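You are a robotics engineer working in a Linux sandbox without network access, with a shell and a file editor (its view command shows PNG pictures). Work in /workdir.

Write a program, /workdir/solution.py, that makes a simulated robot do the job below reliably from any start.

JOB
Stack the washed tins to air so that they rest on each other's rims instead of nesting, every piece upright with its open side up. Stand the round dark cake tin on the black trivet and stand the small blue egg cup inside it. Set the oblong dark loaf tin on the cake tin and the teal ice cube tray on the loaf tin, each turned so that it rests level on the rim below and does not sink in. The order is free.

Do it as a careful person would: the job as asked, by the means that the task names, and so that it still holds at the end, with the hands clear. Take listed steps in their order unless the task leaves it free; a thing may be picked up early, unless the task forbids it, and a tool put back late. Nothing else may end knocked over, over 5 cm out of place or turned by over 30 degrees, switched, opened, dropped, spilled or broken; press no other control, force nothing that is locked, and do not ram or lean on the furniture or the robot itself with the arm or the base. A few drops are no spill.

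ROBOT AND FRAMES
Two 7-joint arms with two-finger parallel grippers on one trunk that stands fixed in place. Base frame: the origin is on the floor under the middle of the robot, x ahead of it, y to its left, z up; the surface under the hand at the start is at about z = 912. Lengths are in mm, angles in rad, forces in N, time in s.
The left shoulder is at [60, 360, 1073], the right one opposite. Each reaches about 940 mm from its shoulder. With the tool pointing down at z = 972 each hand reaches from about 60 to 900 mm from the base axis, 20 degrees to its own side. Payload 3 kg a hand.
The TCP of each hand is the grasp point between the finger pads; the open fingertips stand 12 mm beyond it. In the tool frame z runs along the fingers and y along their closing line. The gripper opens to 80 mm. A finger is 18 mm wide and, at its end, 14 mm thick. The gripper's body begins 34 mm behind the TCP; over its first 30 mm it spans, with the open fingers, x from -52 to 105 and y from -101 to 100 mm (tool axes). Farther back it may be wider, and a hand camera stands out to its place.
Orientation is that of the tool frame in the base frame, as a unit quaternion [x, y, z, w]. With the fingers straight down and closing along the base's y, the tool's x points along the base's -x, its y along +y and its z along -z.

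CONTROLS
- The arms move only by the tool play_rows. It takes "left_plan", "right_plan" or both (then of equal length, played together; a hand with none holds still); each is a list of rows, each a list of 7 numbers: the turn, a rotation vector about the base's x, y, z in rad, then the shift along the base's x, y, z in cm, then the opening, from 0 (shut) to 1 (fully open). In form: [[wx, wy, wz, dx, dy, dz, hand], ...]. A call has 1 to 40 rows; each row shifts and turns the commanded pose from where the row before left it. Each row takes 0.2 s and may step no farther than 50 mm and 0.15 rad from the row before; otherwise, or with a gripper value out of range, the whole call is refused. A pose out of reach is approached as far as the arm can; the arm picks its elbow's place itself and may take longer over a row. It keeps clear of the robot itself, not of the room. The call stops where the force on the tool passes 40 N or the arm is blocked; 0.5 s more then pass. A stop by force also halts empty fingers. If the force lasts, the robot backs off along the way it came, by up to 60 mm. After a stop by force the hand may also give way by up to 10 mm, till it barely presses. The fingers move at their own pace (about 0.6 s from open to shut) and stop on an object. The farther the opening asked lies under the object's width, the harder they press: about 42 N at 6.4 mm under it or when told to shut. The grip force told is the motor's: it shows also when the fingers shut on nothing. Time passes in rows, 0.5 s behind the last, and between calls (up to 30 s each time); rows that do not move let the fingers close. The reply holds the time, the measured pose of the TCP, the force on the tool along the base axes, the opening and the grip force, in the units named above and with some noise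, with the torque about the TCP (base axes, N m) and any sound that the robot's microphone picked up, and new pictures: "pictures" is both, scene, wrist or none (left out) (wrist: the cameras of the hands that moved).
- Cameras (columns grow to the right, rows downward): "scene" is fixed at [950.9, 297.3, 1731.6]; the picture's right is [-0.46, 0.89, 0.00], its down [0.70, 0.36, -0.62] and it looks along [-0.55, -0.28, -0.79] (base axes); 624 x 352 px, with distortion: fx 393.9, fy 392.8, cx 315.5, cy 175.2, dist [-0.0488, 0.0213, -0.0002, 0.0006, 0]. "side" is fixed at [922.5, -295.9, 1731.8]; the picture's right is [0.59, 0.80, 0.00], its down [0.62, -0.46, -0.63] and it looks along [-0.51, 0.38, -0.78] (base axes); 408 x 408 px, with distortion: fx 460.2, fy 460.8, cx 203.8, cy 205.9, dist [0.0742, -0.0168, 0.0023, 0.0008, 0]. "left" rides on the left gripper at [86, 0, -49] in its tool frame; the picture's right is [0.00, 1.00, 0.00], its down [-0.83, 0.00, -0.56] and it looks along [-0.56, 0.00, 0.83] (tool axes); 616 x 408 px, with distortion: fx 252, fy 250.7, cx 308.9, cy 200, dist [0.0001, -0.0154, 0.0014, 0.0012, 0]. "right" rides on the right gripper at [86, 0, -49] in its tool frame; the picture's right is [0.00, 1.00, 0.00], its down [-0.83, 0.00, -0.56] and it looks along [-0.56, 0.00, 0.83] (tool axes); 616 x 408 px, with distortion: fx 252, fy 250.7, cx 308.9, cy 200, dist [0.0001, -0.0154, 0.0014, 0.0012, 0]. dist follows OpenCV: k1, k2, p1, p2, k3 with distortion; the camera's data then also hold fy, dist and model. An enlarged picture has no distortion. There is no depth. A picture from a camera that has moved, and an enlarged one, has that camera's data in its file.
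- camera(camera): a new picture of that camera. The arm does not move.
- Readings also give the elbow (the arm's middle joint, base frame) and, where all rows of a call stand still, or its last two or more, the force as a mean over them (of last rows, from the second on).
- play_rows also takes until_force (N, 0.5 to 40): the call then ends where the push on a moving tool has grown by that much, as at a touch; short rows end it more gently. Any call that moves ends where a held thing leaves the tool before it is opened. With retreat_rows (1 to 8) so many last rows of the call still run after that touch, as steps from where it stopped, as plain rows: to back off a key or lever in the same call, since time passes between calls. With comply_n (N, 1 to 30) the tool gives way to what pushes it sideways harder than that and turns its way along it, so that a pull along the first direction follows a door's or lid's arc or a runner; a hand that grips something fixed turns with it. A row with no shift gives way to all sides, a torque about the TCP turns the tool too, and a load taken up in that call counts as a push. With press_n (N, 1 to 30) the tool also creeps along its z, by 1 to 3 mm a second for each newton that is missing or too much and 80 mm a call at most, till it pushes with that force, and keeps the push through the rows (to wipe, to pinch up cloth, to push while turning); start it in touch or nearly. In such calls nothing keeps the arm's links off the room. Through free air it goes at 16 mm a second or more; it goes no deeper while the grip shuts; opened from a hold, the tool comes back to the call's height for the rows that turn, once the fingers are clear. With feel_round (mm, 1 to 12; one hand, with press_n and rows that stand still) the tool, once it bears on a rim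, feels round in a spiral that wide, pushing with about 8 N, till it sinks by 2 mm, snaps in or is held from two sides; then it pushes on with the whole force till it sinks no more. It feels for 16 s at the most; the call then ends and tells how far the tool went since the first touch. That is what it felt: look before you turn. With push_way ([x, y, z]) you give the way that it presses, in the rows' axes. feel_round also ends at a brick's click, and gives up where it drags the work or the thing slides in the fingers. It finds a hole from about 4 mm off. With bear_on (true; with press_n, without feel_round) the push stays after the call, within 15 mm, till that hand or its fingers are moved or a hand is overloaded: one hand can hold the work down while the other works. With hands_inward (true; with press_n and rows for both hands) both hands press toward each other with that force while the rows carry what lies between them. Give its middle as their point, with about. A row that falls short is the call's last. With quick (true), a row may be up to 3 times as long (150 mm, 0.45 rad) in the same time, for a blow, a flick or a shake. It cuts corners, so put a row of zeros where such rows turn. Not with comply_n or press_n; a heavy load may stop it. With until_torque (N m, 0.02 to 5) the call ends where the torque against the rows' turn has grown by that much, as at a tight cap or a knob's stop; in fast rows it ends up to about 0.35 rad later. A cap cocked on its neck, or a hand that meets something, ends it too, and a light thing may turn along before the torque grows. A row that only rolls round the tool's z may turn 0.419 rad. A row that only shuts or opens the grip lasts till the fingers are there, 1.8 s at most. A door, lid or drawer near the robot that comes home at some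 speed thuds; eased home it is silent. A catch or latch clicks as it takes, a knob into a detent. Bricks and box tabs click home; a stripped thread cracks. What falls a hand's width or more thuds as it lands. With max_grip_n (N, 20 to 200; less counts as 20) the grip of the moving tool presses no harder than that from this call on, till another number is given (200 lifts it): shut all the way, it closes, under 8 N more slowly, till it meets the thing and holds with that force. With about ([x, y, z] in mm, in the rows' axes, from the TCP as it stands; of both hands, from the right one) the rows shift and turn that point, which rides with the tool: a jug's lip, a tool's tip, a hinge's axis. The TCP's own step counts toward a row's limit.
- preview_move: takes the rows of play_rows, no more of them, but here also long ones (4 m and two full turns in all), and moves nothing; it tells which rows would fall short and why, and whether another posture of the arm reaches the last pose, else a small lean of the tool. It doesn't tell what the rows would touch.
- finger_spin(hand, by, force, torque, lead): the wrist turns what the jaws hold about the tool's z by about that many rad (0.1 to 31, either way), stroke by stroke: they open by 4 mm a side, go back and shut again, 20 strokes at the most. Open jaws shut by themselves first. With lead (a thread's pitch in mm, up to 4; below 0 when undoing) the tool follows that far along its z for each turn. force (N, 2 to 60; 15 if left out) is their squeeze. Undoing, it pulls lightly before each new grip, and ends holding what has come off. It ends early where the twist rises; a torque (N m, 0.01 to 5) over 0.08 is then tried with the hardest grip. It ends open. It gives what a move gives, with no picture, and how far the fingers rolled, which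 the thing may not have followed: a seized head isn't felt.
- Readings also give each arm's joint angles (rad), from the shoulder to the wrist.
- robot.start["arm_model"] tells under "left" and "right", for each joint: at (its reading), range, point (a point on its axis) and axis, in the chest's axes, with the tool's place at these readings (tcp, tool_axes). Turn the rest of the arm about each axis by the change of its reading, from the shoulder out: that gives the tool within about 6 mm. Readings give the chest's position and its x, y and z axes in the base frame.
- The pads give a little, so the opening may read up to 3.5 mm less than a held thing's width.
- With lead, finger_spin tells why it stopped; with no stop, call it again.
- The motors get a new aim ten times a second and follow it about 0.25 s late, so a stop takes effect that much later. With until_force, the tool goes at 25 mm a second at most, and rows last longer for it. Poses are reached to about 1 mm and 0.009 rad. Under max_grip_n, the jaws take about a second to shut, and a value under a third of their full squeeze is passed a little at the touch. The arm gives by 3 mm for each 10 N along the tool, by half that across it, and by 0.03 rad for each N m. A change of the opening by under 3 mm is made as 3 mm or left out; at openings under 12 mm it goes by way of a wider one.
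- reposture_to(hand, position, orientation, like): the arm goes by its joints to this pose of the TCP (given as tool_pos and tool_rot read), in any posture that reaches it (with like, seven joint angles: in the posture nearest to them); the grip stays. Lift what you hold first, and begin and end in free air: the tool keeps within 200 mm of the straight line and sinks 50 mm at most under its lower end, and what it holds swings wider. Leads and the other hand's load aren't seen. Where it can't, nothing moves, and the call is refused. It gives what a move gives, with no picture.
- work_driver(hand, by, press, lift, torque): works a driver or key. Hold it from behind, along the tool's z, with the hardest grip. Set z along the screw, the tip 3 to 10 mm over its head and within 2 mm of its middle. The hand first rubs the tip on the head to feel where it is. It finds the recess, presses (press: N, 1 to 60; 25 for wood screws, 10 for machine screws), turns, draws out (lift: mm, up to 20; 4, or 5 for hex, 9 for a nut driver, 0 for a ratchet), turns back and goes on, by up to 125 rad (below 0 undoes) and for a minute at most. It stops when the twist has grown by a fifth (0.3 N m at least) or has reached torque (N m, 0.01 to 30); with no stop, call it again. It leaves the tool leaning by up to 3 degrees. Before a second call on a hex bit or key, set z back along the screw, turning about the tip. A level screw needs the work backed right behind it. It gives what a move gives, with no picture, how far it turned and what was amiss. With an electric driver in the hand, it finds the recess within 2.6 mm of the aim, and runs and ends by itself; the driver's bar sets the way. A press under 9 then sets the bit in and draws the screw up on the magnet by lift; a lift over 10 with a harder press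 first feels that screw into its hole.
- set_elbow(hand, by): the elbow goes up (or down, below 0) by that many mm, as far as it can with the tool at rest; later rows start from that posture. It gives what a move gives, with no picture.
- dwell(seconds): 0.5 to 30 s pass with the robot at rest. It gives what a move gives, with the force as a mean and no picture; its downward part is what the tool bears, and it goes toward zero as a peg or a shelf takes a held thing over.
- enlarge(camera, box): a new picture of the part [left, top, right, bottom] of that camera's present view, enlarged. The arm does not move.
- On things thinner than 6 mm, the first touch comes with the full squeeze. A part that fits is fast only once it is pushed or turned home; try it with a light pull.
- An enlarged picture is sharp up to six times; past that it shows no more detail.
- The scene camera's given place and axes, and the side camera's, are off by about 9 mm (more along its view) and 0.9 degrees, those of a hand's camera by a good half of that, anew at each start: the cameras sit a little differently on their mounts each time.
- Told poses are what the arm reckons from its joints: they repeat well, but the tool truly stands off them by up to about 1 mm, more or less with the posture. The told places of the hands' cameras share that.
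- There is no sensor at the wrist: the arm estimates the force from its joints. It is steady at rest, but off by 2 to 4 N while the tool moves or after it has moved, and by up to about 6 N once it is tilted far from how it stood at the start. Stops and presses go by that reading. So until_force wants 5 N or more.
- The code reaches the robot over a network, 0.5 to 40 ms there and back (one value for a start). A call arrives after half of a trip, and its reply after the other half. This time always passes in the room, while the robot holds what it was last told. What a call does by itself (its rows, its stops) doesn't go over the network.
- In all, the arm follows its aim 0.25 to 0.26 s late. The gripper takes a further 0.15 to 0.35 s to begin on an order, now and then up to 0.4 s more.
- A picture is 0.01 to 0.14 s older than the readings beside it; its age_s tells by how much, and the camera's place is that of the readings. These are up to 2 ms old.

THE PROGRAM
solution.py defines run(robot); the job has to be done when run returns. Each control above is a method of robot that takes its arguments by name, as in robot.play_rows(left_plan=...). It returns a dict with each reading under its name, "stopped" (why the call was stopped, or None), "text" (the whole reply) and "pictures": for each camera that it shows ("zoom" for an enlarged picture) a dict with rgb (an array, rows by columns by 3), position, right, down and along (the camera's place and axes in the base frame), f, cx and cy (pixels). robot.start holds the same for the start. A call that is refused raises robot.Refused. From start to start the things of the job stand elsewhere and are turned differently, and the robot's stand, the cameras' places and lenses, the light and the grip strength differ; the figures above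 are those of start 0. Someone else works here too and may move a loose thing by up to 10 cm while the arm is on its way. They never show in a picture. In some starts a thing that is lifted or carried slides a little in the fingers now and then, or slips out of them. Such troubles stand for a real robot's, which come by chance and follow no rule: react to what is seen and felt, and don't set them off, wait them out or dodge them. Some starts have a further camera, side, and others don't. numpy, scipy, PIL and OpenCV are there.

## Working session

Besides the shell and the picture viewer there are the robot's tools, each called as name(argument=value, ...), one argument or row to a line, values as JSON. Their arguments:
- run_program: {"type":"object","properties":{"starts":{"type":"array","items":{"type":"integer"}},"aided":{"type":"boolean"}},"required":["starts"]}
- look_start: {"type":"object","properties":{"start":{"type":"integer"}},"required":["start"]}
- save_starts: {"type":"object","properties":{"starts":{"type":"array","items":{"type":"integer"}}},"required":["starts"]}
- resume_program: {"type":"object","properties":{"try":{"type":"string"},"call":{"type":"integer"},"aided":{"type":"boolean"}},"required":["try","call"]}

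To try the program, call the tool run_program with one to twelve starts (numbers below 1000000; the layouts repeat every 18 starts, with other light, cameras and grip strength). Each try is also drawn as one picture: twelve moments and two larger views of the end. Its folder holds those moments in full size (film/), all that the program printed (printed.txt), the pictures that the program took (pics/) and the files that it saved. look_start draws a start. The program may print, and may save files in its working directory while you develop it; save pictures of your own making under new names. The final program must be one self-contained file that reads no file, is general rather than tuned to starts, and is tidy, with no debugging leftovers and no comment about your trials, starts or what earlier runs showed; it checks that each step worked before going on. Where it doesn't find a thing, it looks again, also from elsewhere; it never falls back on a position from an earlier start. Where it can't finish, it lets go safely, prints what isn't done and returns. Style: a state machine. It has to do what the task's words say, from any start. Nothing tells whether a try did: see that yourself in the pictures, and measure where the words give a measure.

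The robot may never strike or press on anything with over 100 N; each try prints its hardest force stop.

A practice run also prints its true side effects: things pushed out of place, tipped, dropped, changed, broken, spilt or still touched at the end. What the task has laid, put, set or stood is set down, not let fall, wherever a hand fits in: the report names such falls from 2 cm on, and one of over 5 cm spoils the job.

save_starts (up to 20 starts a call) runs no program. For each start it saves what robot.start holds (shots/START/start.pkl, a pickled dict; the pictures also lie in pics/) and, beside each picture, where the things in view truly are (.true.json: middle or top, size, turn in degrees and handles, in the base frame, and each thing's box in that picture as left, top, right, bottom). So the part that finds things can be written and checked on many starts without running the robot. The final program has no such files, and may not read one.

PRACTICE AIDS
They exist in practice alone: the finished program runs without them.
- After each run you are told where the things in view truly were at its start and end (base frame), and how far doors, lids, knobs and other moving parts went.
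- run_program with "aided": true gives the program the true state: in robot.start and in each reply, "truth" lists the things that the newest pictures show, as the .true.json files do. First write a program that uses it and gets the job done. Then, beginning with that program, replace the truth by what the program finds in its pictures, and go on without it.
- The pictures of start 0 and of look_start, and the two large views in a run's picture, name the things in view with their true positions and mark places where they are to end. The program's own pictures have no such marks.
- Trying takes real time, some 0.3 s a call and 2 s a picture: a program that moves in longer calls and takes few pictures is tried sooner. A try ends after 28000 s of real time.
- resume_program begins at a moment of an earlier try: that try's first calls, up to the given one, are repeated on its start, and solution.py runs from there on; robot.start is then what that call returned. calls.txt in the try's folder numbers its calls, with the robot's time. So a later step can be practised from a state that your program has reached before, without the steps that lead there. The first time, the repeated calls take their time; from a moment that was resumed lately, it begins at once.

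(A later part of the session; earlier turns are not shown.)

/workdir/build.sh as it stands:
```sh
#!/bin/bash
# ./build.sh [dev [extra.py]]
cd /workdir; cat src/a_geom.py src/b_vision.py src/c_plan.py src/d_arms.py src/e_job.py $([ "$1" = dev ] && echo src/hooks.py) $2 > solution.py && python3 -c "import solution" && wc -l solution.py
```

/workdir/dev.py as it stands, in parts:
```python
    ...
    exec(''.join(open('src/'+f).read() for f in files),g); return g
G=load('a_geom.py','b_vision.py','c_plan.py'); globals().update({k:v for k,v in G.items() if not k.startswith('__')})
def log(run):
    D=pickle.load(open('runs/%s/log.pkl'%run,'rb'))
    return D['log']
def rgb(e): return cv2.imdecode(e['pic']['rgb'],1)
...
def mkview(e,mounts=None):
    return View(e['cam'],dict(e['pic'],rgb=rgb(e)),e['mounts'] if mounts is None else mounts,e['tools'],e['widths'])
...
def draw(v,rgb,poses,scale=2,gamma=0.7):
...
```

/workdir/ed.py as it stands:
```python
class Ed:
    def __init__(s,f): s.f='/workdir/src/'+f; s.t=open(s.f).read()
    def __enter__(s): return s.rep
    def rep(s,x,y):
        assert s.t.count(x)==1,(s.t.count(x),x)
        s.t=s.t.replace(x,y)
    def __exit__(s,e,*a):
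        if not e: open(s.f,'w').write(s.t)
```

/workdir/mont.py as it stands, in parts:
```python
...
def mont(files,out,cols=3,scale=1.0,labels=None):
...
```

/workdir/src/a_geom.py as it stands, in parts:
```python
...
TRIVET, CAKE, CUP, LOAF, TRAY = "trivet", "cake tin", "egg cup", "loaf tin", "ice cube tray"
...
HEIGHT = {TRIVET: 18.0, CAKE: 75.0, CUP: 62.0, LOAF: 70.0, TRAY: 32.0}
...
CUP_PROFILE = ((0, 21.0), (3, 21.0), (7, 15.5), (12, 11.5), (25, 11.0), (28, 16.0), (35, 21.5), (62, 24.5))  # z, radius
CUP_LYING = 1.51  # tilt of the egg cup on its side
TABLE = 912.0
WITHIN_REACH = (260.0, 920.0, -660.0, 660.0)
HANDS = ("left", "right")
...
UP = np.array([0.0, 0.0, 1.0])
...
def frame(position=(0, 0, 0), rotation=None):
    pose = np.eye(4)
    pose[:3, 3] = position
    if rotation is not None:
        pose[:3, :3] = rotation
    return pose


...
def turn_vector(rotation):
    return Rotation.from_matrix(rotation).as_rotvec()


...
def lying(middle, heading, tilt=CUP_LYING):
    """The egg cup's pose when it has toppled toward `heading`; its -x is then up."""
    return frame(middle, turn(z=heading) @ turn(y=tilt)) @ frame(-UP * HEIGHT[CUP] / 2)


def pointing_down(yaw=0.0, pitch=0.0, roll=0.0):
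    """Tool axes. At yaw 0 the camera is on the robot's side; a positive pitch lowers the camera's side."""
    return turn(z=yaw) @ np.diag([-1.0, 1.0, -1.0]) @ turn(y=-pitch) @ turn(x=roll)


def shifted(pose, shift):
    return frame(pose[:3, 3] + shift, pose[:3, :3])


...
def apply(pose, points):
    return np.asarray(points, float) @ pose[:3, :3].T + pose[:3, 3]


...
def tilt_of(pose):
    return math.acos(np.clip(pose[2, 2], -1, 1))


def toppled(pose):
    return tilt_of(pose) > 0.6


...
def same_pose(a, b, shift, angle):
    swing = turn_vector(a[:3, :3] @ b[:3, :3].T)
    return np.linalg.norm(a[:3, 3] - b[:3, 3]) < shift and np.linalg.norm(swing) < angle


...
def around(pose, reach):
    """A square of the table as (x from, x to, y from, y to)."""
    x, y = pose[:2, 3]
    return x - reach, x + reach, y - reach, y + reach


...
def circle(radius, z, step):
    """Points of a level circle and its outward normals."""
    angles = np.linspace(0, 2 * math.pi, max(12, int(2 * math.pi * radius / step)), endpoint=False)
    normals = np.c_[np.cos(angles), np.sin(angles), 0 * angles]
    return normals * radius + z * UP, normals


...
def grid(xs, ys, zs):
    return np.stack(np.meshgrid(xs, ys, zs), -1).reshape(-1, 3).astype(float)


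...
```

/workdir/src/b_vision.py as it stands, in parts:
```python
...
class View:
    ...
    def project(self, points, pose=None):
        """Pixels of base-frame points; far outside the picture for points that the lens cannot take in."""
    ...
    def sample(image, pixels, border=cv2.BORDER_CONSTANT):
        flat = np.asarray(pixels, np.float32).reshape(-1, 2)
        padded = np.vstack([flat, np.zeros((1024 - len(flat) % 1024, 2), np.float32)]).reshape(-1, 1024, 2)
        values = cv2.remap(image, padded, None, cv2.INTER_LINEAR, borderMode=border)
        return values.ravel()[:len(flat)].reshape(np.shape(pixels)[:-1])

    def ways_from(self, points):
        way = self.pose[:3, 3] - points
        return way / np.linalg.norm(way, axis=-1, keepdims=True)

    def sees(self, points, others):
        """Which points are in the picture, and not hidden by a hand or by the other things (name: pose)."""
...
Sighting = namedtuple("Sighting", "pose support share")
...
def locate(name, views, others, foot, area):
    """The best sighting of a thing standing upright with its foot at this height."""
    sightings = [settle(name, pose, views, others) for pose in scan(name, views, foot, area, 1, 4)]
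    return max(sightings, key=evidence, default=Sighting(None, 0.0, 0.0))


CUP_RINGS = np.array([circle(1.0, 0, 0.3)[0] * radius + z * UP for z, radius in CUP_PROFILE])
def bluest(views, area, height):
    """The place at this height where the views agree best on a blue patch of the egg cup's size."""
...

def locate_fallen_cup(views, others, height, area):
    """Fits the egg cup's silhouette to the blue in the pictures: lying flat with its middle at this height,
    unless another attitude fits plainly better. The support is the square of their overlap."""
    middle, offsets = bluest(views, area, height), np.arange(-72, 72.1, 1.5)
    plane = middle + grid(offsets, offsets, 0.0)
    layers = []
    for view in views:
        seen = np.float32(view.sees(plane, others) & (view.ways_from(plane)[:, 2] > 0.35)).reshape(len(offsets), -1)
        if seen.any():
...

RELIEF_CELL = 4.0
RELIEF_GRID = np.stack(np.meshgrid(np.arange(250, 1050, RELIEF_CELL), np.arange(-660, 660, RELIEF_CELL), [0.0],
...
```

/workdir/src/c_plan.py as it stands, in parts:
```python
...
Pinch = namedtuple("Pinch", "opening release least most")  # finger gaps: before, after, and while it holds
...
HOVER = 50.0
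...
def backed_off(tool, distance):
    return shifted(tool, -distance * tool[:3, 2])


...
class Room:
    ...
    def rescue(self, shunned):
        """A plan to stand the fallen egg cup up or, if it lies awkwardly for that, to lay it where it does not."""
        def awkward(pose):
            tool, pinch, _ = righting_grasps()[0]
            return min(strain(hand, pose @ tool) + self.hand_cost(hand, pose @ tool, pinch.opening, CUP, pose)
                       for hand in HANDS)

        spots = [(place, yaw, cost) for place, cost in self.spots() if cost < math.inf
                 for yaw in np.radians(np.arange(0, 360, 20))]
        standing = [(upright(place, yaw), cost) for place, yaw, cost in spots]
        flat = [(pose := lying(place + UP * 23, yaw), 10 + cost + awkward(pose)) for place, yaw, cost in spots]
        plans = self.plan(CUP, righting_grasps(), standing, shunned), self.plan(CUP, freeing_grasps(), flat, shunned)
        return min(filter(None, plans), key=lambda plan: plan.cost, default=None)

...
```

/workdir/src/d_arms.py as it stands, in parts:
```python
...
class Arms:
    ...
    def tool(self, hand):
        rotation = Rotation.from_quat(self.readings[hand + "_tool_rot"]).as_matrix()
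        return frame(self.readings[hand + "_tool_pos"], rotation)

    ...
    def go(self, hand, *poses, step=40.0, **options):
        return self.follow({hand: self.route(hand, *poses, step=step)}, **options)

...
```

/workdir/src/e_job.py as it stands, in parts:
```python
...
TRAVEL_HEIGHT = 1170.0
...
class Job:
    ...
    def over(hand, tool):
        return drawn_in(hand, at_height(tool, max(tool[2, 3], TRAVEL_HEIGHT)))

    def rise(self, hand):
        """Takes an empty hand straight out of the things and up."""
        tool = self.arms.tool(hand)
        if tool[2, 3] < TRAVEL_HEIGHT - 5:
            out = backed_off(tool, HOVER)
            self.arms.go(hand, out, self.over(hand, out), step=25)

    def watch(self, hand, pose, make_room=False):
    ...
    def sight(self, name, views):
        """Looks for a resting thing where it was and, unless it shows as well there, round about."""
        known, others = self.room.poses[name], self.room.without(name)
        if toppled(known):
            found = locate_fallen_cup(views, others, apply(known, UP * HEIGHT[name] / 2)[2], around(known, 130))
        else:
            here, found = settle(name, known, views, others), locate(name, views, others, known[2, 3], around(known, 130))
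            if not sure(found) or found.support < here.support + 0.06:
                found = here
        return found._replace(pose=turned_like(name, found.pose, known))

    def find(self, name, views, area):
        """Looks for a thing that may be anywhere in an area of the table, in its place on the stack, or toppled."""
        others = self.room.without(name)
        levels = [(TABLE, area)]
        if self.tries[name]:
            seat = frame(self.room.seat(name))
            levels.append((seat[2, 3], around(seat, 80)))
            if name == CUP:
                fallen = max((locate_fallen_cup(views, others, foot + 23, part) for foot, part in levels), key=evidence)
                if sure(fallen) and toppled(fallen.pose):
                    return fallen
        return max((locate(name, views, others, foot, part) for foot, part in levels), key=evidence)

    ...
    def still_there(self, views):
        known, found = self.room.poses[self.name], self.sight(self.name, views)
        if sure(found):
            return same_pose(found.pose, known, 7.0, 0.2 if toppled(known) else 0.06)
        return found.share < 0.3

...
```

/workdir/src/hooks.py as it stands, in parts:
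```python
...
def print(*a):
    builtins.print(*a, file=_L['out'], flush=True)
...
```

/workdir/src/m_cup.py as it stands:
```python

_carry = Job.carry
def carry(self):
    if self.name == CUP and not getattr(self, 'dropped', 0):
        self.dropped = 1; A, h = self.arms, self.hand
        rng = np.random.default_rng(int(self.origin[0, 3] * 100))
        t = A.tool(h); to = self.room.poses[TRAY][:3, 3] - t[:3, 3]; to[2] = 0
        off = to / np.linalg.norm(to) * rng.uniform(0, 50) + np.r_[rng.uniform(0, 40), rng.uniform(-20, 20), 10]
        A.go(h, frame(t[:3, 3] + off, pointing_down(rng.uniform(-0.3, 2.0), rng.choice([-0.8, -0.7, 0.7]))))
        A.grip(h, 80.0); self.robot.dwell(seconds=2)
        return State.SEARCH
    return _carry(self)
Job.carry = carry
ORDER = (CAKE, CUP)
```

run_program(
  starts=[18,19,20,21],
  aided=true,
)

```text
start 18: the program ran to its end; ended at 235 s after 119 calls; force stops 0; side effects: none; picture: runs/008_start18/film.png
truly, at the start (base frame, mm): cake tin middle [455.0, 100.0, 949.0], turned -91.0 degrees; trivet middle [690.0, 100.0, 921.0], turned -90.0 degrees; egg cup middle [514.0, -315.0, 943.0], turned -93.0 degrees; loaf tin middle [550.0, 320.0, 947.0], turned 0.0 degrees; ice cube tray middle [513.0, -97.0, 928.0], turned -178.0 degrees; saucepan lid middle [903.0, -66.0, 1027.0], turned -130.0 degrees
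truly, at the end (base frame, mm): cake tin middle [688.0, 96.0, 967.0], turned -76.0 degrees; trivet middle [690.0, 100.0, 921.0], turned -90.0 degrees; egg cup middle [650.0, 71.0, 965.0], turned 57.0 degrees; loaf tin middle [550.0, 320.0, 947.0], turned 0.0 degrees; ice cube tray middle [513.0, -97.0, 928.0], turned -178.0 degrees
truly, parts that move: top left unit drawer slides from 0 (shut) to 600 (open) mm: 0 at the start, 0 to 0 on the way, 0 at the end; dial turns from 0 (shut) to 355 (open) degrees: 0 at the start, 0 to 0 on the way, 0 at the end

start 19: the program ran to its end; ended at 166 s after 86 calls; force stops 0; side effects: none; picture: runs/008_start19/film.png
truly, at the start (base frame, mm): cake tin middle [530.0, 100.0, 949.0], turned 0.0 degrees; trivet middle [740.0, 100.0, 921.0], turned -90.0 degrees; egg cup middle [640.0, -204.0, 943.0], turned -161.0 degrees; loaf tin middle [590.0, 304.0, 947.0], turned -7.0 degrees; ice cube tray middle [580.0, -90.0, 928.0], turned 0.0 degrees; tea towel middle [618.0, 600.0, 915.0], its own corners [[493.0, 442.0, 913.0], [498.0, 443.0, 915.0], [497.0, 450.0, 916.0], [498.0, 454.0, 918.0]], 26% lying open
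truly, at the end (base frame, mm): cake tin middle [740.0, 98.0, 967.0], turned 20.0 degrees; trivet middle [740.0, 100.0, 921.0], turned -90.0 degrees; egg cup middle [730.0, 91.0, 965.0], turned 114.0 degrees; loaf tin middle [590.0, 304.0, 947.0], turned -7.0 degrees; ice cube tray middle [580.0, -90.0, 928.0], turned 0.0 degrees
truly, parts that move: top left unit drawer slides from 0 (shut) to 600 (open) mm: 0 at the start, 0 to 0 on the way, 0 at the end; dial turns from 0 (shut) to 355 (open) degrees: 0 at the start, 0 to 0 on the way, 0 at the end

start 20: the program ran to its end; ended at 274 s after 126 calls; force stops 0; side effects: egg cup tipped; egg cup was dropped, not set down; egg cup was let fall 6 cm into its place; picture: runs/008_start20/film.png
truly, at the start (base frame, mm): cake tin middle [530.0, 0.0, 949.0], turned 0.0 degrees; trivet middle [740.0, 0.0, 921.0], turned -90.0 degrees; egg cup middle [573.0, -454.0, 943.0], turned -82.0 degrees; loaf tin middle [536.0, 233.0, 947.0], turned 14.0 degrees; ice cube tray middle [580.0, -190.0, 928.0], turned 0.0 degrees; tea towel middle [618.0, 500.0, 915.0], its own corners [[493.0, 342.0, 913.0], [498.0, 343.0, 915.0], [497.0, 350.0, 916.0], [498.0, 354.0, 918.0]], 26% lying open
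truly, at the end (base frame, mm): cake tin middle [739.0, -3.0, 967.0], turned 11.0 degrees; trivet middle [740.0, 0.0, 921.0], turned -90.0 degrees; egg cup middle [569.0, -452.0, 935.0], turned -61.0 degrees; loaf tin middle [536.0, 233.0, 947.0], turned 14.0 degrees; ice cube tray middle [580.0, -190.0, 928.0], turned 0.0 degrees
truly, parts that move: dishwasher program dial turns from 0 (shut) to 240 (open) degrees: 0 at the start, 0 to 0 on the way, 0 at the end; top left unit drawer slides from 0 (shut) to 600 (open) mm: 0 at the start, 0 to 0 on the way, 0 at the end; dial turns from 0 (shut) to 355 (open) degrees: 0 at the start, 0 to 0 on the way, 0 at the end

start 21: the program ran to its end; ended at 137 s after 77 calls; force stops 0; side effects: none; picture: runs/008_start21/film.png
truly, at the start (base frame, mm): cake tin middle [430.0, 50.0, 949.0], turned 0.0 degrees; trivet middle [640.0, 50.0, 921.0], turned -90.0 degrees; egg cup middle [360.0, -330.0, 943.0], turned -21.0 degrees; loaf tin middle [450.0, 264.0, 947.0], turned 176.0 degrees; ice cube tray middle [480.0, -140.0, 928.0], turned 0.0 degrees; saucepan lid middle [853.0, -116.0, 1027.0], turned -130.0 degrees; saucepan middle [800.0, -180.0, 961.0], turned -130.0 degrees; flask cup middle [950.0, -320.0, 1144.0], turned -90.0 degrees; measuring jug middle [890.0, 80.0, 984.0], turned -60.0 degrees; vacuum flask middle [950.0, -320.0, 1038.0], turned -90.0 degrees; dial middle [960.0, -50.0, 960.0], turned to 0.0 degrees (shut 0.0, open 355.0); tea towel middle [518.0, 550.0, 915.0], its own corners [[393.0, 392.0, 913.0], [398.0, 393.0, 915.0], [397.0, 400.0, 916.0], [398.0, 405.0, 918.0]], 26% lying open
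truly, at the end (base frame, mm): cake tin middle [637.0, 49.0, 967.0], turned 14.0 degrees; trivet middle [640.0, 50.0, 921.0], turned -90.0 degrees; egg cup middle [626.0, 41.0, 965.0], turned 38.0 degrees; loaf tin middle [450.0, 264.0, 947.0], turned 176.0 degrees; ice cube tray middle [480.0, -140.0, 928.0], turned 0.0 degrees
truly, parts that move: dial turns from 0 (shut) to 355 (open) degrees: 0 at the start, 0 to 0 on the way, 0 at the end; dishwasher program dial turns from 0 (shut) to 240 (open) degrees: 0 at the start, 0 to 0 on the way, 0 at the end
```

```bash
cd /workdir && cat > tailcup.sh <<'E'
for r in "$@"; do echo "== $r"; sed -n '/^CARRY egg cup/,$p' runs/$r/out.txt | grep -v '^\(LIFT\|ALIGN\|RELEASE\|CHOOSE\)' | sed 's/; the commanded.*//; s/: the force on the tool changed by as much as was asked/ (force)/; s/(in work.*//; s/yaw 0.0 //; s/egg cup//' | cut -c1-150; done
E
bash tailcup.sh 008_start18 008_start20
```

```text
== 008_start18
CARRY  #35 t 214.5
     w 47.5 slide [0.4, 0.5, -2.7] [-0.0, 0.5, 0.0] F [-1.4, 0.3, 0.1]
     roam  sup 0.76 share 1.02 err [-0.4, -0.7, 3.1] tilt 0.5/0
     sight cake tin sup 0.71 share 1.49 err [0.4, 0.7, 1.4] tilt 0.0/0
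     w 47.5 slide [1.3, -0.2, -3.5] [-0.0, 1.0, 0.0] F [-0.9, 0.9, -0.9]
SET_DOWN  #37 t 223.4
     move {'right': [0.5, 0.6, 12.2]} SHORT stopped in row 22 (right hand) (force)
     roam  sup 0.90 share 0.52 err [0.6, 0.5, 2.2] tilt 0.7/1
     w 47.5 slide [-0.4, 0.3, -2.6] [-0.0, 0.2, 0.0] F [1.2, 0.4, -0.4]
INSPECT  #39 t 234.6
     roam  sup 0.80 share 1.75 err [0.5, -0.1, 0.1] tilt 0.4/0
     sight  sup 0.79 share 1.75 err [0.3, -0.3, 0.7] tilt 0.0/0
cake tin: in place
: in place
== 008_start20
```

```bash
cd /workdir && cat > tailcup.sh <<'E'
for r in "$@"; do echo "== $r"; sed -n '/^CHOOSE cake tin/,$p' runs/$r/out.txt | sed -n '/^LIFT egg cup/,$p' | grep -v '^\(LIFT\|ALIGN\|RELEASE\|CHOOSE\)' | grep -v 'sup 0.00' | sed 's/; the commanded.*//; s/: the force on the tool changed by as much as was asked/ (force)/; s/(in work.*//; s/yaw 0.0 //; s/egg cup//; s/ slide .*//; s/Pinch.*most/most/' | cut -c1-150; done
E
bash tailcup.sh 008_start18 008_start20
```

```text
== 008_start18
     roam  sup 0.87 share 0.98 err [-0.4, 0.7, 2.0] tilt 0.6/0
     w 47.8
SEARCH  #18 t 105.8
The  slipped out of the fingers.
     !! MOVED  [514.0, -315.0, 981.0] -> [533.0, -302.0, 935.0] yaw -93.0 0.0 tilt 86 
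     fallen  sup 0.80 share 2.00 err [-0.7, -0.3, 0.0] tilt 86.5/86
     find  sup 0.80 share 2.00 err [-0.7, -0.3, 0.0] tilt 86.5/86
     spot tilt 0; tool tilts 26 60 most=54.0)
      right cost 0.1 g [ 0.  0. 47.] gc 0.0 at [ 532. -318.  936.] to [ 515. -315.  959.] twist 0.89 0.81 stretch 389 328
APPROACH  #20 t 114.6
     fallen  sup 0.79 share 1.00 err [-21.8, 58.9, 47.8] tilt 97.2/86
     sight  sup 0.79 share 1.00 err [-21.8, 58.9, 47.8] tilt 97.2/86
SEARCH  #21 t 130.3
     fallen  sup 0.81 share 2.00 err [-0.3, -0.4, 0.0] tilt 86.5/86
     find  sup 0.81 share 2.00 err [-0.3, -0.4, 0.0] tilt 86.5/86
     spot tilt 0; tool tilts 26 60 most=54.0)
      right cost 0.1 g [ 0.  0. 47.] gc 0.0 at [ 533. -318.  936.] to [ 515. -315.  959.] twist 0.88 0.81 stretch 389 328
APPROACH  #23 t 137.1
     fallen  sup 0.74 share 1.00 err [-11.9, 74.1, 64.0] tilt 11.6/86
     sight  sup 0.74 share 1.00 err [-11.9, 74.1, 64.0] tilt 11.6/86
SEARCH  #24 t 151.7
     fallen  sup 0.82 share 2.00 err [-0.4, -0.2, 0.0] tilt 86.5/86
     find  sup 0.82 share 2.00 err [-0.4, -0.2, 0.0] tilt 86.5/86
     spot tilt 0; tool tilts 26 60 most=54.0)
      right cost 0.1 g [ 0.  0. 47.] gc 0.0 at [ 533. -318.  936.] to [ 515. -315.  959.] twist 0.89 0.81 stretch 390 328
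APPROACH  #26 t 158.3
     fallen  sup 0.80 share 1.00 err [-1.3, -1.8, 0.0] tilt 86.5/86
     sight  sup 0.80 share 1.00 err [-1.3, -1.8, 0.0] tilt 86.5/86
GRASP  #27 t 173.1
     fallen  sup 0.81 share 0.96 err [-0.9, 0.8, 0.0] tilt 86.5/86
     sight  sup 0.81 share 0.96 err [-0.9, 0.8, 0.0] tilt 86.5/86
     w 47.8
     w 47.8
PARK  #29 t 180.3
     move {'right': [0.3, -0.5, 10.8]} SHORT stopped in row 10 (right hand) (force)
SEARCH  #30 t 192.3
     !! MOVED  [533.0, -302.0, 935.0] -> [516.0, -315.0, 943.0] 27.0 tilt 0 
     fallen  sup 0.64 share 1.98 err [-0.6, -7.9, -5.0] tilt 1.2/0
     find  sup 0.84 share 1.75 err [0.4, 1.0, 0.1] tilt 0.0/0
      right cost 2.7 g [ 0.  0. 47.] gc -0.0 at [ 516. -314.  959.] to [649.  69. 981.] twist -0.89 -0.89 stretch 382 650
APPROACH  #32 t 197.3
     sight  sup 0.82 share 1.22 err [1.3, 1.4, 0.3] tilt 0.0/0
GRASP  #33 t 208.3
     sight  sup 0.81 share 0.96 err [3.2, 1.4, 0.6] tilt 0.0/0
     w 47.5
     roam  sup 0.86 share 0.98 err [-0.5, 0.9, 2.8] tilt 0.3/0
     w 47.5
CARRY  #35 t 214.5
     w 47.5
     roam  sup 0.76 share 1.02 err [-0.4, -0.7, 3.1] tilt 0.5/0
     sight cake tin sup 0.71 share 1.49 err [0.4, 0.7, 1.4] tilt 0.0/0
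     w 47.5
SET_DOWN  #37 t 223.4
     move {'right': [0.5, 0.6, 12.2]} SHORT stopped in row 22 (right hand) (force)
     roam  sup 0.90 share 0.52 err [0.6, 0.5, 2.2] tilt 0.7/1
     w 47.5
INSPECT  #39 t 234.6
     roam  sup 0.80 share 1.75 err [0.5, -0.1, 0.1] tilt 0.4/0
     sight  sup 0.79 share 1.75 err [0.3, -0.3, 0.7] tilt 0.0/0
cake tin: in place
: in place
== 008_start20
     roam  sup 0.86 share 0.78 err [-1.4, -0.4, 1.1] tilt 1.2/0
     w 47.1
SEARCH  #15 t 91.4
The  slipped out of the fingers.
     !! MOVED  [573.0, -455.0, 980.0] -> [569.0, -452.0, 935.0] yaw -83.0 -61.0 tilt 86 
     fallen  sup 0.75 share 2.00 err [-1.1, -0.6, 0.0] tilt 86.5/86
     find  sup 0.75 share 2.00 err [-1.1, -0.6, 0.0] tilt 86.5/86
     spot tilt 0; tool tilts 26 60 most=54.0)
      right cost 0.2 g [ 0.  0. 47.] gc 0.0 at [ 554. -460.  936.] to [ 573. -455.  959.] twist 0.05 0.16 stretch 354 531
APPROACH  #17 t 99.4
SEARCH  #18 t 113.9
     fallen  sup 0.73 share 2.00 err [-1.4, 0.2, 0.0] tilt 86.5/86
     find  sup 0.73 share 2.00 err [-1.4, 0.2, 0.0] tilt 86.5/86
     spot tilt 0; tool tilts 26 60 most=54.0)
      right cost 0.2 g [ 0.  0. 47.] gc 0.0 at [ 554. -459.  936.] to [ 573. -455.  959.] twist 0.05 0.16 stretch 354 531
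APPROACH  #20 t 120.1
SEARCH  #21 t 133.7
     fallen  sup 0.74 share 2.00 err [-1.7, -0.4, 0.0] tilt 86.5/86
     find  sup 0.74 share 2.00 err [-1.7, -0.4, 0.0] tilt 86.5/86
     spot tilt 0; tool tilts 26 60 most=54.0)
      right cost 0.2 g [ 0.  0. 47.] gc 0.0 at [ 553. -460.  936.] to [ 573. -455.  959.] twist 0.05 0.16 stretch 354 531
APPROACH  #23 t 139.5
SEARCH  #24 t 153.4
     fallen  sup 0.73 share 2.00 err [-1.1, -0.8, 0.0] tilt 86.5/86
     find  sup 0.73 share 2.00 err [-1.1, -0.8, 0.0] tilt 86.5/86
     spot tilt 0; tool tilts 26 60 most=54.0)
      right cost 0.2 g [ 0.  0. 47.] gc 0.0 at [ 554. -460.  936.] to [ 573. -455.  959.] twist 0.05 0.16 stretch 354 531
APPROACH  #26 t 158.9
SEARCH  #27 t 172.2
     fallen  sup 0.73 share 2.00 err [-1.5, 0.1, 0.0] tilt 86.5/86
     find  sup 0.73 share 2.00 err [-1.5, 0.1, 0.0] tilt 86.5/86
     spot tilt 0; tool tilts 26 60 most=54.0)
      right cost 0.2 g [ 0.  0. 47.] gc 0.0 at [ 553. -460.  936.] to [ 573. -455.  959.] twist 0.05 0.16 stretch 353 531
APPROACH  #29 t 177.5
SEARCH  #30 t 191.6
     fallen  sup 0.74 share 2.00 err [-1.4, -0.1, 0.0] tilt 86.5/86
     find  sup 0.74 share 2.00 err [-1.4, -0.1, 0.0] tilt 86.5/86
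     spot tilt 0; tool tilts 26 60 most=54.0)
      right cost 0.2 g [ 0.  0. 47.] gc 0.0 at [ 554. -460.  936.] to [ 573. -455.  959.] twist 0.07 0.16 stretch 355 531
APPROACH  #32 t 197.0
SEARCH  #33 t 210.7
     fallen  sup 0.74 share 2.00 err [-1.0, -0.3, 0.0] tilt 86.5/86
     find  sup 0.74 share 2.00 err [-1.0, -0.3, 0.0] tilt 86.5/86
     spot tilt 0; tool tilts 26 60 most=54.0)
      right cost 0.2 g [ 0.  0. 47.] gc 0.0 at [ 554. -460.  936.] to [ 573. -455.  959.] twist 0.05 0.16 stretch 354 531
APPROACH  #35 t 217.0
SEARCH  #36 t 231.1
     fallen  sup 0.73 share 2.00 err [-1.6, 0.5, 0.0] tilt 86.5/86
     find  sup 0.73 share 2.00 err [-1.6, 0.5, 0.0] tilt 86.5/86
     spot tilt 0; tool tilts 26 60 most=54.0)
      right cost 0.2 g [ 0.  0. 47.] gc 0.0 at [ 553. -459.  936.] to [ 573. -455.  959.] twist 0.05 0.16 stretch 353 531
APPROACH  #38 t 236.5
SEARCH  #39 t 250.0
     fallen  sup 0.74 share 2.00 err [-1.5, -0.2, 0.0] tilt 86.5/86
     find  sup 0.74 share 2.00 err [-1.5, -0.2, 0.0] tilt 86.5/86
     spot tilt 0; tool tilts 26 60 most=54.0)
      right cost 0.2 g [ 0.  0. 47.] gc 0.0 at [ 554. -460.  936.] to [ 573. -455.  959.] twist 0.06 0.16 stretch 354 531
APPROACH  #41 t 255.6
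SEARCH  #42 t 268.9
     fallen  sup 0.74 share 2.00 err [-1.1, -0.5, 0.0] tilt 86.5/86
     find  sup 0.74 share 2.00 err [-1.1, -0.5, 0.0] tilt 86.5/86
Found no way to move the .
GIVE_UP  #44 t 274.5
cake tin: in place
: NOT in place
```

```bash
cd /workdir && python3 - <<'E'
from dev import *
ims=[];lab=[]
for run,st in (('008_start18',20),('008_start20',17)):
    for e in log(run):
        if e['step']==st:
            v=mkview(e); im=draw(v,rgb(e),{},1); 
            for q in v.project(apply(e['poses'][CUP],CUP_RINGS.reshape(-1,3))): cv2.circle(im,tuple(np.int32(np.rint(q))),0,(0,255,255),-1)
            ims+=[im,cv2.cvtColor(np.uint8(v.blue*200),cv2.COLOR_GRAY2BGR)]; lab+=[e['cam'],'']
mont.mont(ims,'v/m.png',4,0.75,lab)
E
```

```text
(no output)
```

View /workdir/v/m.png

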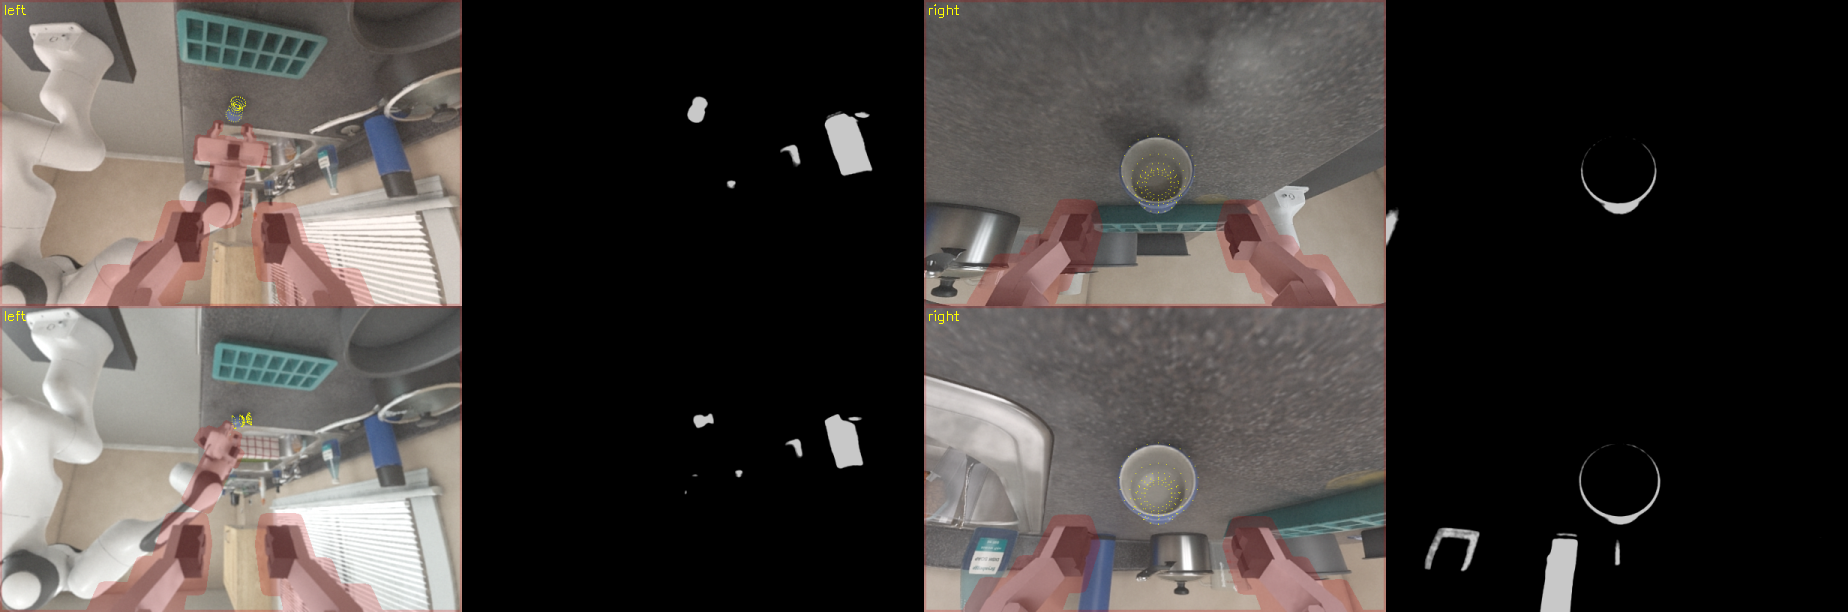

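```bash
cd /workdir && python3 - <<'E'
from ed import Ed
with Ed('b_vision.py') as rep:
    t=open('src/b_vision.py').read()
    rep(t[t.index('def locate_fallen_cup'):t.index('RELIEF_CELL = 4.0')],'''class Silhouettes:
    """The blue that the views show on the level plane round a place, to fit a fallen egg cup to.
    A state is the cup's (x, y, heading, z, tilt), its middle counted from that place."""
    CELL = 1.5

    def __init__(self, views, others, place):
        offsets = np.arange(-48, 49) * self.CELL
        plane = place + grid(offsets, offsets, 0.0)
        self.place, self.corner, self.layers = place, plane[0], []
        for view in views:
            seen = view.sees(plane, others) & (view.ways_from(plane)[:, 2] > 0.35)
            blue = view.sample(view.blue, view.project(plane))
            self.layers.append((view.pose[:3, 3], *np.float32([blue, seen]).reshape(2, len(offsets), -1)))

    def compare(self, state):
        """The support is the square of the overlap between the cup's silhouette and the blue."""
        x, y, heading, z, tilt = state
        pose = lying(self.place + (x, y, z), heading, tilt)
        rings, both, either, share = apply(pose, CUP_RINGS), 0.0, 1.0, 0.0
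        for eye, blue, seen in self.layers:
            cast = eye + (rings - eye) * (self.place[2] - eye[2]) / (rings[..., 2:] - eye[2])
            corners = np.int32(np.clip((cast - self.corner)[..., :2] / self.CELL, -500, 500) * 16)
            shape = np.zeros_like(seen)
            for pair in zip(corners, corners[1:]):
                cv2.fillConvexPoly(shape, cv2.convexHull(np.vstack(pair)), 1.0, shift=4)
            if (eye - rings[-1, 0]) @ pose[:3, 2] > 0:
                cv2.fillConvexPoly(shape, corners[-1], 0.0, shift=4)
            both += (np.minimum(shape, blue) * seen).sum()
            either += (np.maximum(shape, blue) * seen).sum()
            share += (shape * seen).sum() / (shape.sum() + 1)
        return Sighting(pose, float(both / either) ** 2, float(share))

    def fit(self, guesses, free):
        """The best sighting near the guessed states, of which the first `free` numbers may change."""
        def loss(head, tail):
            return -self.compare((*head, *tail)).support

        steps = np.vstack([np.zeros(free), np.diag([7, 7, 0.25, 6, 0.2][:free])])
        found = []
        for guess in sorted(guesses, key=lambda state: loss(state, ()))[:4]:
            head = optimize.minimize(loss, guess[:free], (guess[free:],), "Nelder-Mead",
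                                     options={"initial_simplex": guess[:free] + steps, "maxfev": 40 * free}).x
            found.append(self.compare((*head, *guess[free:])))
        return max(found, key=lambda sighting: sighting.support)


def locate_fallen_cup(views, others, foot, area):
    """The egg cup lying flat on a floor at this height, unless another attitude fits plainly better."""
    silhouettes = Silhouettes(views, others, bluest(views, area, foot + CUP_MIDDLE_LYING))
    headings = np.arange(0, 6.2, 0.39)
    flat = silhouettes.fit([(0, 0, heading, 0, CUP_LYING) for heading in headings], 3)
    free = silhouettes.fit([(0, 0, heading, 8, tilt) for heading in headings for tilt in (0.1, 1.0, 1.9)], 5)
    return free if free.support > flat.support + 0.11 else flat


def settle_fallen_cup(pose, views, others):
    silhouettes = Silhouettes(views, others, apply(pose, UP * HEIGHT[CUP] / 2))
    return silhouettes.fit([(0, 0, math.atan2(pose[1, 2], pose[0, 2]), 0, tilt_of(pose))], 3)


''')
with Ed('a_geom.py') as rep:
    rep('''CUP_LYING = 1.51  # tilt of the egg cup on its side
''','''CUP_LYING = 1.51  # tilt of the egg cup on its side
CUP_MIDDLE_LYING = 23.0
''')
with Ed('c_plan.py') as rep:
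    rep('lying(place + UP * 23, yaw)','lying(place + UP * CUP_MIDDLE_LYING, yaw)')
with Ed('e_job.py') as rep:
    rep('''            found = locate_fallen_cup(views, others, apply(known, UP * HEIGHT[name] / 2)[2], around(known, 130))
''','''            found = settle_fallen_cup(known, [view for view in views if view.hand != self.hand], others)
''')
    rep('locate_fallen_cup(views, others, foot + 23, part) for foot, part in levels','locate_fallen_cup(views, others, *level) for level in levels')
    rep('locate(name, views, others, foot, part) for foot, part in levels','locate(name, views, others, *level) for level in levels')
    rep('return same_pose(found.pose, known, 7.0, 0.2 if toppled(known) else 0.06)','return same_pose(found.pose, known, *((10.0, 0.25) if toppled(known) else (7.0, 0.06)))')
E
python3 - <<'E'
from dev import *
for run in ('008_start18','008_start19','008_start20','008_start21'):
    for e in log(run):
        if e['tag'] in('approach','grasp') and e['name']==CUP and toppled(e['poses'][CUP]) and e['cam']!=e['hand']:
            k=e['poses'][CUP]; s=settle_fallen_cup(k,[mkview(e)],{a:b for a,b in e['poses'].items() if a!=CUP})
            print(run,e['step'],e['tag'],'%.2f %.2f'%(s.support,s.share),np.round(s.pose[:3,3]-k[:3,3],1),np.round(turn_vector(s.pose[:3,:3]@k[:3,:3].T),2))
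E
bash tailcup.sh 008_start19 008_start21 | head -60
```

```text
008_start18 20 approach 0.85 1.00 [-0.6 -2.7  0. ] [0.   0.   0.01]
008_start18 23 approach 0.85 1.00 [-1.1 -2.   0. ] [-0.   -0.    0.01]
008_start18 26 approach 0.85 1.00 [-0.5 -2.   0. ] [ 0. -0. -0.]
008_start18 27 grasp 0.86 0.93 [-0.4 -2.   0. ] [ 0. -0. -0.]
008_start20 17 approach 0.76 0.94 [-1.9  1.5  0. ] [-0.  0. -0.]
008_start20 20 approach 0.75 0.93 [-1.  -0.9  0. ] [ 0.   -0.   -0.02]
008_start20 23 approach 0.75 0.95 [-0.5 -0.8  0. ] [ 0.   -0.   -0.04]
008_start20 26 approach 0.75 0.93 [-2.1  1.   0. ] [-0.   -0.   -0.01]
008_start20 29 approach 0.75 0.92 [-1.8  0.2  0. ] [ 0. -0.  0.]
008_start20 32 approach 0.74 0.92 [-2.  -0.2  0. ] [-0.    0.   -0.01]
008_start20 35 approach 0.75 0.92 [-2.3  0.8  0. ] [0.   0.   0.01]
008_start20 38 approach 0.74 0.95 [-1.9  0.1  0. ] [0. 0. 0.]
008_start20 41 approach 0.75 0.95 [-1.8 -0.1  0. ] [-0.    0.   -0.01]
== 008_start19
     roam  sup 0.88 share 0.78 err [-1.1, 0.8, 0.6] tilt 0.2/0
     w 47.9
     move {'right': [-3.7, 0.0, -0.7]} SHORT  
SEARCH  #18 t 114.7
The  slipped out of the fingers.
     move {'right': [87.0, 23.1, -159.2]} SHORT  
     !! MOVED  [639.0, -205.0, 981.0] -> [615.0, -208.0, 943.0] yaw -160.0 84.0 tilt 0 
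     fallen  sup 0.73 share 2.00 err [-0.6, -0.0, 1.0] tilt 2.1/0
     find  sup 0.88 share 1.85 err [-0.3, -0.1, 0.1] tilt 0.0/0
      left cost 8.5 g [ 0.  0. 49.] gc 0.9 at [ 615. -208.  961.] to [728.  90. 984.] twist -1.80 -1.68 stretch 681 614
APPROACH  #20 t 120.5
     sight  sup 0.87 share 1.14 err [-0.6, -1.4, -0.1] tilt 0.0/0
GRASP  #21 t 138.3
     sight  sup 0.74 share 0.92 err [-0.1, -1.3, -0.1] tilt 0.0/0
     w 47.4
     roam  sup 0.86 share 0.64 err [-0.4, -1.4, -1.2] tilt 0.6/0
     w 47.4
CARRY  #23 t 144.5
     w 47.4
     roam  sup 0.82 share 0.88 err [-1.0, -2.5, -2.3] tilt 0.2/1
     sight cake tin sup 0.74 share 1.50 err [0.4, -0.8, 0.9] tilt 0.0/0
     w 47.4
SET_DOWN  #25 t 152.6
     move {'left': [1.0, 0.1, 8.4]} SHORT stopped in row 23 (left hand) (force)
     roam  sup 0.86 share 0.78 err [1.3, -1.3, 1.2] tilt 0.2/1
     w 47.4
INSPECT  #27 t 166.0
     roam  sup 0.87 share 1.93 err [-0.8, 0.2, 0.2] tilt 0.8/0
     sight  sup 0.86 share 1.93 err [-0.7, -0.1, 0.3] tilt 0.0/0
cake tin: in place
: in place
== 008_start21
     roam  sup 0.90 share 0.66 err [-1.1, -0.6, 0.6] tilt 1.2/0
     w 47.3
SEARCH  #15 t 91.9
The  slipped out of the fingers.
     !! MOVED  [360.0, -330.0, 981.0] -> [344.0, -317.0, 943.0] yaw -21.0 -22.0 tilt 0 
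     fallen  sup 0.74 share 1.50 err [-2.9, -5.9, -3.2] tilt 1.4/0
     find  sup 0.88 share 1.75 err [-0.8, -0.4, 0.2] tilt 0.0/0
      right cost 4.7 g [ 0.  0. 49.] gc 0.9 at [ 343. -317.  961.] to [624.  41. 984.] twist -0.45 0.13 stretch 255 637
APPROACH  #17 t 98.5
     sight  sup 0.86 share 1.57 err [-0.4, -0.2, 0.3] tilt 0.0/0
GRASP  #18 t 109.3
     sight  sup 0.86 share 0.96 err [-0.2, -0.2, 0.2] tilt 0.0/0
     w 47.8
     roam  sup 0.90 share 0.68 err [-1.1, 0.4, 0.8] tilt 1.1/0
     w 47.8
CARRY  #20 t 115.4
     w 47.6
     roam  sup 0.67 share 0.76 err [0.2, -0.1, 0.2] tilt 0.7/1
     sight cake tin sup 0.68 share 1.50 err [1.0, 0.4, 0.9] tilt 0.1/0
     w 47.6
SET_DOWN  #22 t 125.4
     move {'right': [0.8, 0.7, 10.8]} SHORT stopped in row 23 (right hand) (force)
     roam  sup 0.86 share 0.66 err [0.0, 0.1, 0.5] tilt 0.7/0
     w 47.6
INSPECT  #24 t 136.4
     roam  sup 0.84 share 1.85 err [-1.6, 0.7, 0.5] tilt 1.0/0
     sight  sup 0.84 share 1.83 err [-1.4, 0.3, 0.4] tilt 0.0/0
```

```bash
cd /workdir && python3 - <<'E'
from ed import Ed
with Ed('e_job.py') as rep:
    rep('''        tool = self.arms.tool(hand)
        if tool[2, 3] < TRAVEL_HEIGHT - 5:
            out = backed_off(tool, HOVER)
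            self.arms.go(hand, out, self.over(hand, out), step=25)
''','''        if self.arms.tool(hand)[2, 3] < TRAVEL_HEIGHT - 5:
            self.arms.go(hand, backed_off(self.arms.tool(hand), HOVER), step=17)
            self.arms.go(hand, self.over(hand, self.arms.tool(hand)), step=25)
''')
with Ed('m_cup.py') as rep:
    rep('''rng.uniform(-20, 20), 10]''','''rng.uniform(-20, 20), 8]''')
    rep('''        A.go(h, frame(t[:3, 3] + off, pointing_down(rng.uniform(-0.3, 2.0), rng.choice([-0.8, -0.7, 0.7]))))
''','''        R = pointing_down(rng.uniform(0.8, 2.0), -1.15)
        A.go(h, shifted(t, UP * 70), frame(t[:3, 3] + off + UP * 70, R), frame(t[:3, 3] + off, R))
''')
E
./build.sh dev src/m_cup.py
```

```text
1480 solution.py
```

run_program(
  starts=[22,24,25,26,29,31],
  aided=true,
)

```text
start 22: the program ran to its end; ended at 137 s after 77 calls; force stops 0; side effects: egg cup broken; egg cup was dropped, not set down; picture: runs/009_start22/film.png
truly, at the start (base frame, mm): cake tin middle [530.0, 50.0, 949.0], turned 0.0 degrees; trivet middle [740.0, 50.0, 921.0], turned -90.0 degrees; egg cup middle [532.0, -247.0, 943.0], turned 3.0 degrees; loaf tin middle [528.0, 273.0, 947.0], turned -178.0 degrees; ice cube tray middle [580.0, -140.0, 928.0], turned 0.0 degrees; tea towel middle [618.0, 550.0, 915.0], its own corners [[493.0, 392.0, 913.0], [498.0, 393.0, 915.0], [497.0, 400.0, 916.0], [498.0, 404.0, 918.0]], 26% lying open; saucepan lid middle [953.0, -116.0, 1027.0], turned -130.0 degrees
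truly, at the end (base frame, mm): cake tin middle [738.0, 48.0, 967.0], turned -2.0 degrees; trivet middle [740.0, 50.0, 921.0], turned -90.0 degrees; egg cup middle [8132.0, -10928.0, -59998.0], turned -37.0 degrees; loaf tin middle [528.0, 273.0, 947.0], turned -178.0 degrees; ice cube tray middle [580.0, -138.0, 928.0], turned 0.0 degrees
truly, parts that move: top left unit drawer slides from 0 (shut) to 600 (open) mm: 0 at the start, 0 to 0 on the way, 0 at the end; dial turns from 0 (shut) to 355 (open) degrees: 0 at the start, 0 to 0 on the way, 0 at the end

start 24: the program ran to its end; ended at 212 s after 113 calls; force stops 0; side effects: none; picture: runs/009_start24/film.png
truly, at the start (base frame, mm): cake tin middle [530.0, 100.0, 949.0], turned 0.0 degrees; trivet middle [740.0, 100.0, 921.0], turned -90.0 degrees; egg cup middle [467.0, -329.0, 943.0], turned -71.0 degrees; loaf tin middle [631.0, 323.0, 947.0], turned 158.0 degrees; ice cube tray middle [580.0, -90.0, 928.0], turned 0.0 degrees; tea towel middle [618.0, 600.0, 915.0], its own corners [[493.0, 442.0, 913.0], [498.0, 443.0, 915.0], [497.0, 450.0, 916.0], [498.0, 454.0, 918.0]], 26% lying open
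truly, at the end (base frame, mm): cake tin middle [738.0, 98.0, 967.0], turned 19.0 degrees; trivet middle [740.0, 100.0, 921.0], turned -90.0 degrees; egg cup middle [727.0, 108.0, 965.0], turned -78.0 degrees; loaf tin middle [631.0, 323.0, 947.0], turned 158.0 degrees; ice cube tray middle [580.0, -90.0, 928.0], turned 0.0 degrees
truly, parts that move: top left unit drawer slides from 0 (shut) to 600 (open) mm: 0 at the start, 0 to 0 on the way, 0 at the end; dial turns from 0 (shut) to 355 (open) degrees: 0 at the start, 0 to 0 on the way, 0 at the end

start 25: the program ran to its end; ended at 132 s after 73 calls; force stops 0; side effects: egg cup tipped; egg cup was dropped, not set down; egg cup was let fall 5 cm into its place; picture: runs/009_start25/film.png
truly, at the start (base frame, mm): cake tin middle [480.0, 100.0, 949.0], turned 0.0 degrees; trivet middle [690.0, 100.0, 921.0], turned -90.0 degrees; egg cup middle [576.0, -255.0, 943.0], turned 107.0 degrees; loaf tin middle [550.0, 320.0, 947.0], turned 0.0 degrees; ice cube tray middle [516.0, -99.0, 928.0], turned 4.0 degrees; saucepan lid middle [903.0, -66.0, 1027.0], turned -130.0 degrees; saucepan middle [850.0, -130.0, 961.0], turned -130.0 degrees; flask cup middle [1000.0, -269.0, 1144.0], turned -90.0 degrees; tea towel middle [568.0, 600.0, 915.0], its own corners [[443.0, 442.0, 913.0], [448.0, 443.0, 915.0], [447.0, 450.0, 916.0], [447.0, 455.0, 918.0]], 26% lying open; measuring jug middle [940.0, 130.0, 984.0], turned -60.0 degrees; vacuum flask middle [1000.0, -269.0, 1038.0], turned -90.0 degrees
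truly, at the end (base frame, mm): cake tin middle [689.0, 99.0, 967.0], turned -1.0 degrees; trivet middle [690.0, 100.0, 921.0], turned -90.0 degrees; egg cup middle [526.0, -177.0, 935.0], turned -176.0 degrees; loaf tin middle [550.0, 320.0, 947.0], turned 0.0 degrees; ice cube tray middle [516.0, -94.0, 928.0], turned 5.0 degrees; saucepan lid middle [903.0, -66.0, 1027.0], turned -130.0 degrees; saucepan middle [850.0, -130.0, 961.0], turned -130.0 degrees
truly, parts that move: dial turns from 0 (shut) to 355 (open) degrees: 0 at the start, 0 to 0 on the way, 0 at the end

start 26: the program ran to its end; ended at 237 s after 139 calls; force stops 0; side effects: none; picture: runs/009_start26/film.png
truly, at the start (base frame, mm): cake tin middle [530.0, 50.0, 949.0], turned 0.0 degrees; trivet middle [740.0, 50.0, 921.0], turned -90.0 degrees; egg cup middle [649.0, -415.0, 943.0], turned -70.0 degrees; loaf tin middle [600.0, 270.0, 947.0], turned 0.0 degrees; ice cube tray middle [532.0, -267.0, 928.0], turned -94.0 degrees; tea towel middle [618.0, 550.0, 915.0], its own corners [[493.0, 392.0, 913.0], [498.0, 393.0, 915.0], [497.0, 400.0, 916.0], [498.0, 404.0, 918.0]], 26% lying open; saucepan lid middle [953.0, -116.0, 1027.0], turned -130.0 degrees; colander middle [940.0, 380.0, 974.0], turned -80.0 degrees; saucepan middle [900.0, -180.0, 961.0], turned -130.0 degrees
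truly, at the end (base frame, mm): cake tin middle [738.0, 48.0, 967.0], turned 1.0 degrees; trivet middle [740.0, 50.0, 921.0], turned -90.0 degrees; egg cup middle [700.0, 22.0, 965.0], turned -2.0 degrees; loaf tin middle [600.0, 270.0, 947.0], turned 0.0 degrees; ice cube tray middle [532.0, -267.0, 928.0], turned -94.0 degrees
truly, parts that move: top left unit drawer slides from 0 (shut) to 600 (open) mm: 0 at the start, 0 to 0 on the way, 0 at the end; dial turns from 0 (shut) to 355 (open) degrees: 0 at the start, 0 to 0 on the way, 0 at the end

start 29: the program ran to its end; ended at 215 s after 117 calls; force stops 0; side effects: none; picture: runs/009_start29/film.png
truly, at the start (base frame, mm): cake tin middle [480.0, 100.0, 949.0], turned 0.0 degrees; trivet middle [690.0, 100.0, 921.0], turned -90.0 degrees; egg cup middle [639.0, -386.0, 943.0], turned 122.0 degrees; loaf tin middle [550.0, 320.0, 947.0], turned 0.0 degrees; ice cube tray middle [530.0, -90.0, 928.0], turned 0.0 degrees; tea towel middle [568.0, 600.0, 915.0], its own corners [[443.0, 442.0, 913.0], [448.0, 443.0, 915.0], [447.0, 450.0, 916.0], [448.0, 454.0, 918.0]], 26% lying open
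truly, at the end (base frame, mm): cake tin middle [691.0, 98.0, 967.0], turned 0.0 degrees; trivet middle [690.0, 100.0, 921.0], turned -90.0 degrees; egg cup middle [651.0, 71.0, 965.0], turned 84.0 degrees; loaf tin middle [550.0, 320.0, 947.0], turned 0.0 degrees; ice cube tray middle [530.0, -90.0, 928.0], turned 0.0 degrees
truly, parts that move: dial turns from 0 (shut) to 355 (open) degrees: 0 at the start, 0 to 0 on the way, 0 at the end

start 31: the program ran to its end; ended at 179 s after 99 calls; force stops 0; side effects: none; picture: runs/009_start31/film.png
truly, at the start (base frame, mm): cake tin middle [473.0, 77.0, 949.0], turned -5.0 degrees; trivet middle [690.0, 50.0, 921.0], turned -90.0 degrees; egg cup middle [503.0, -429.0, 943.0], turned 34.0 degrees; loaf tin middle [569.0, 306.0, 947.0], turned 3.0 degrees; ice cube tray middle [530.0, -140.0, 928.0], turned 0.0 degrees; tea towel middle [568.0, 550.0, 915.0], its own corners [[443.0, 392.0, 913.0], [448.0, 393.0, 915.0], [447.0, 400.0, 916.0], [448.0, 404.0, 918.0]], 26% lying open
truly, at the end (base frame, mm): cake tin middle [690.0, 47.0, 967.0], turned -3.0 degrees; trivet middle [690.0, 50.0, 921.0], turned -90.0 degrees; egg cup middle [678.0, 42.0, 965.0], turned -1.0 degrees; loaf tin middle [569.0, 306.0, 947.0], turned 3.0 degrees; ice cube tray middle [530.0, -140.0, 928.0], turned 0.0 degrees
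truly, parts that move: dishwasher program dial turns from 0 (shut) to 240 (open) degrees: 0 at the start, 0 to 0 on the way, 0 at the end; top left unit drawer slides from 0 (shut) to 600 (open) mm: 0 at the start, 0 to 0 on the way, 0 at the end; dial turns from 0 (shut) to 355 (open) degrees: 0 at the start, 0 to 0 on the way, 0 at the end
```

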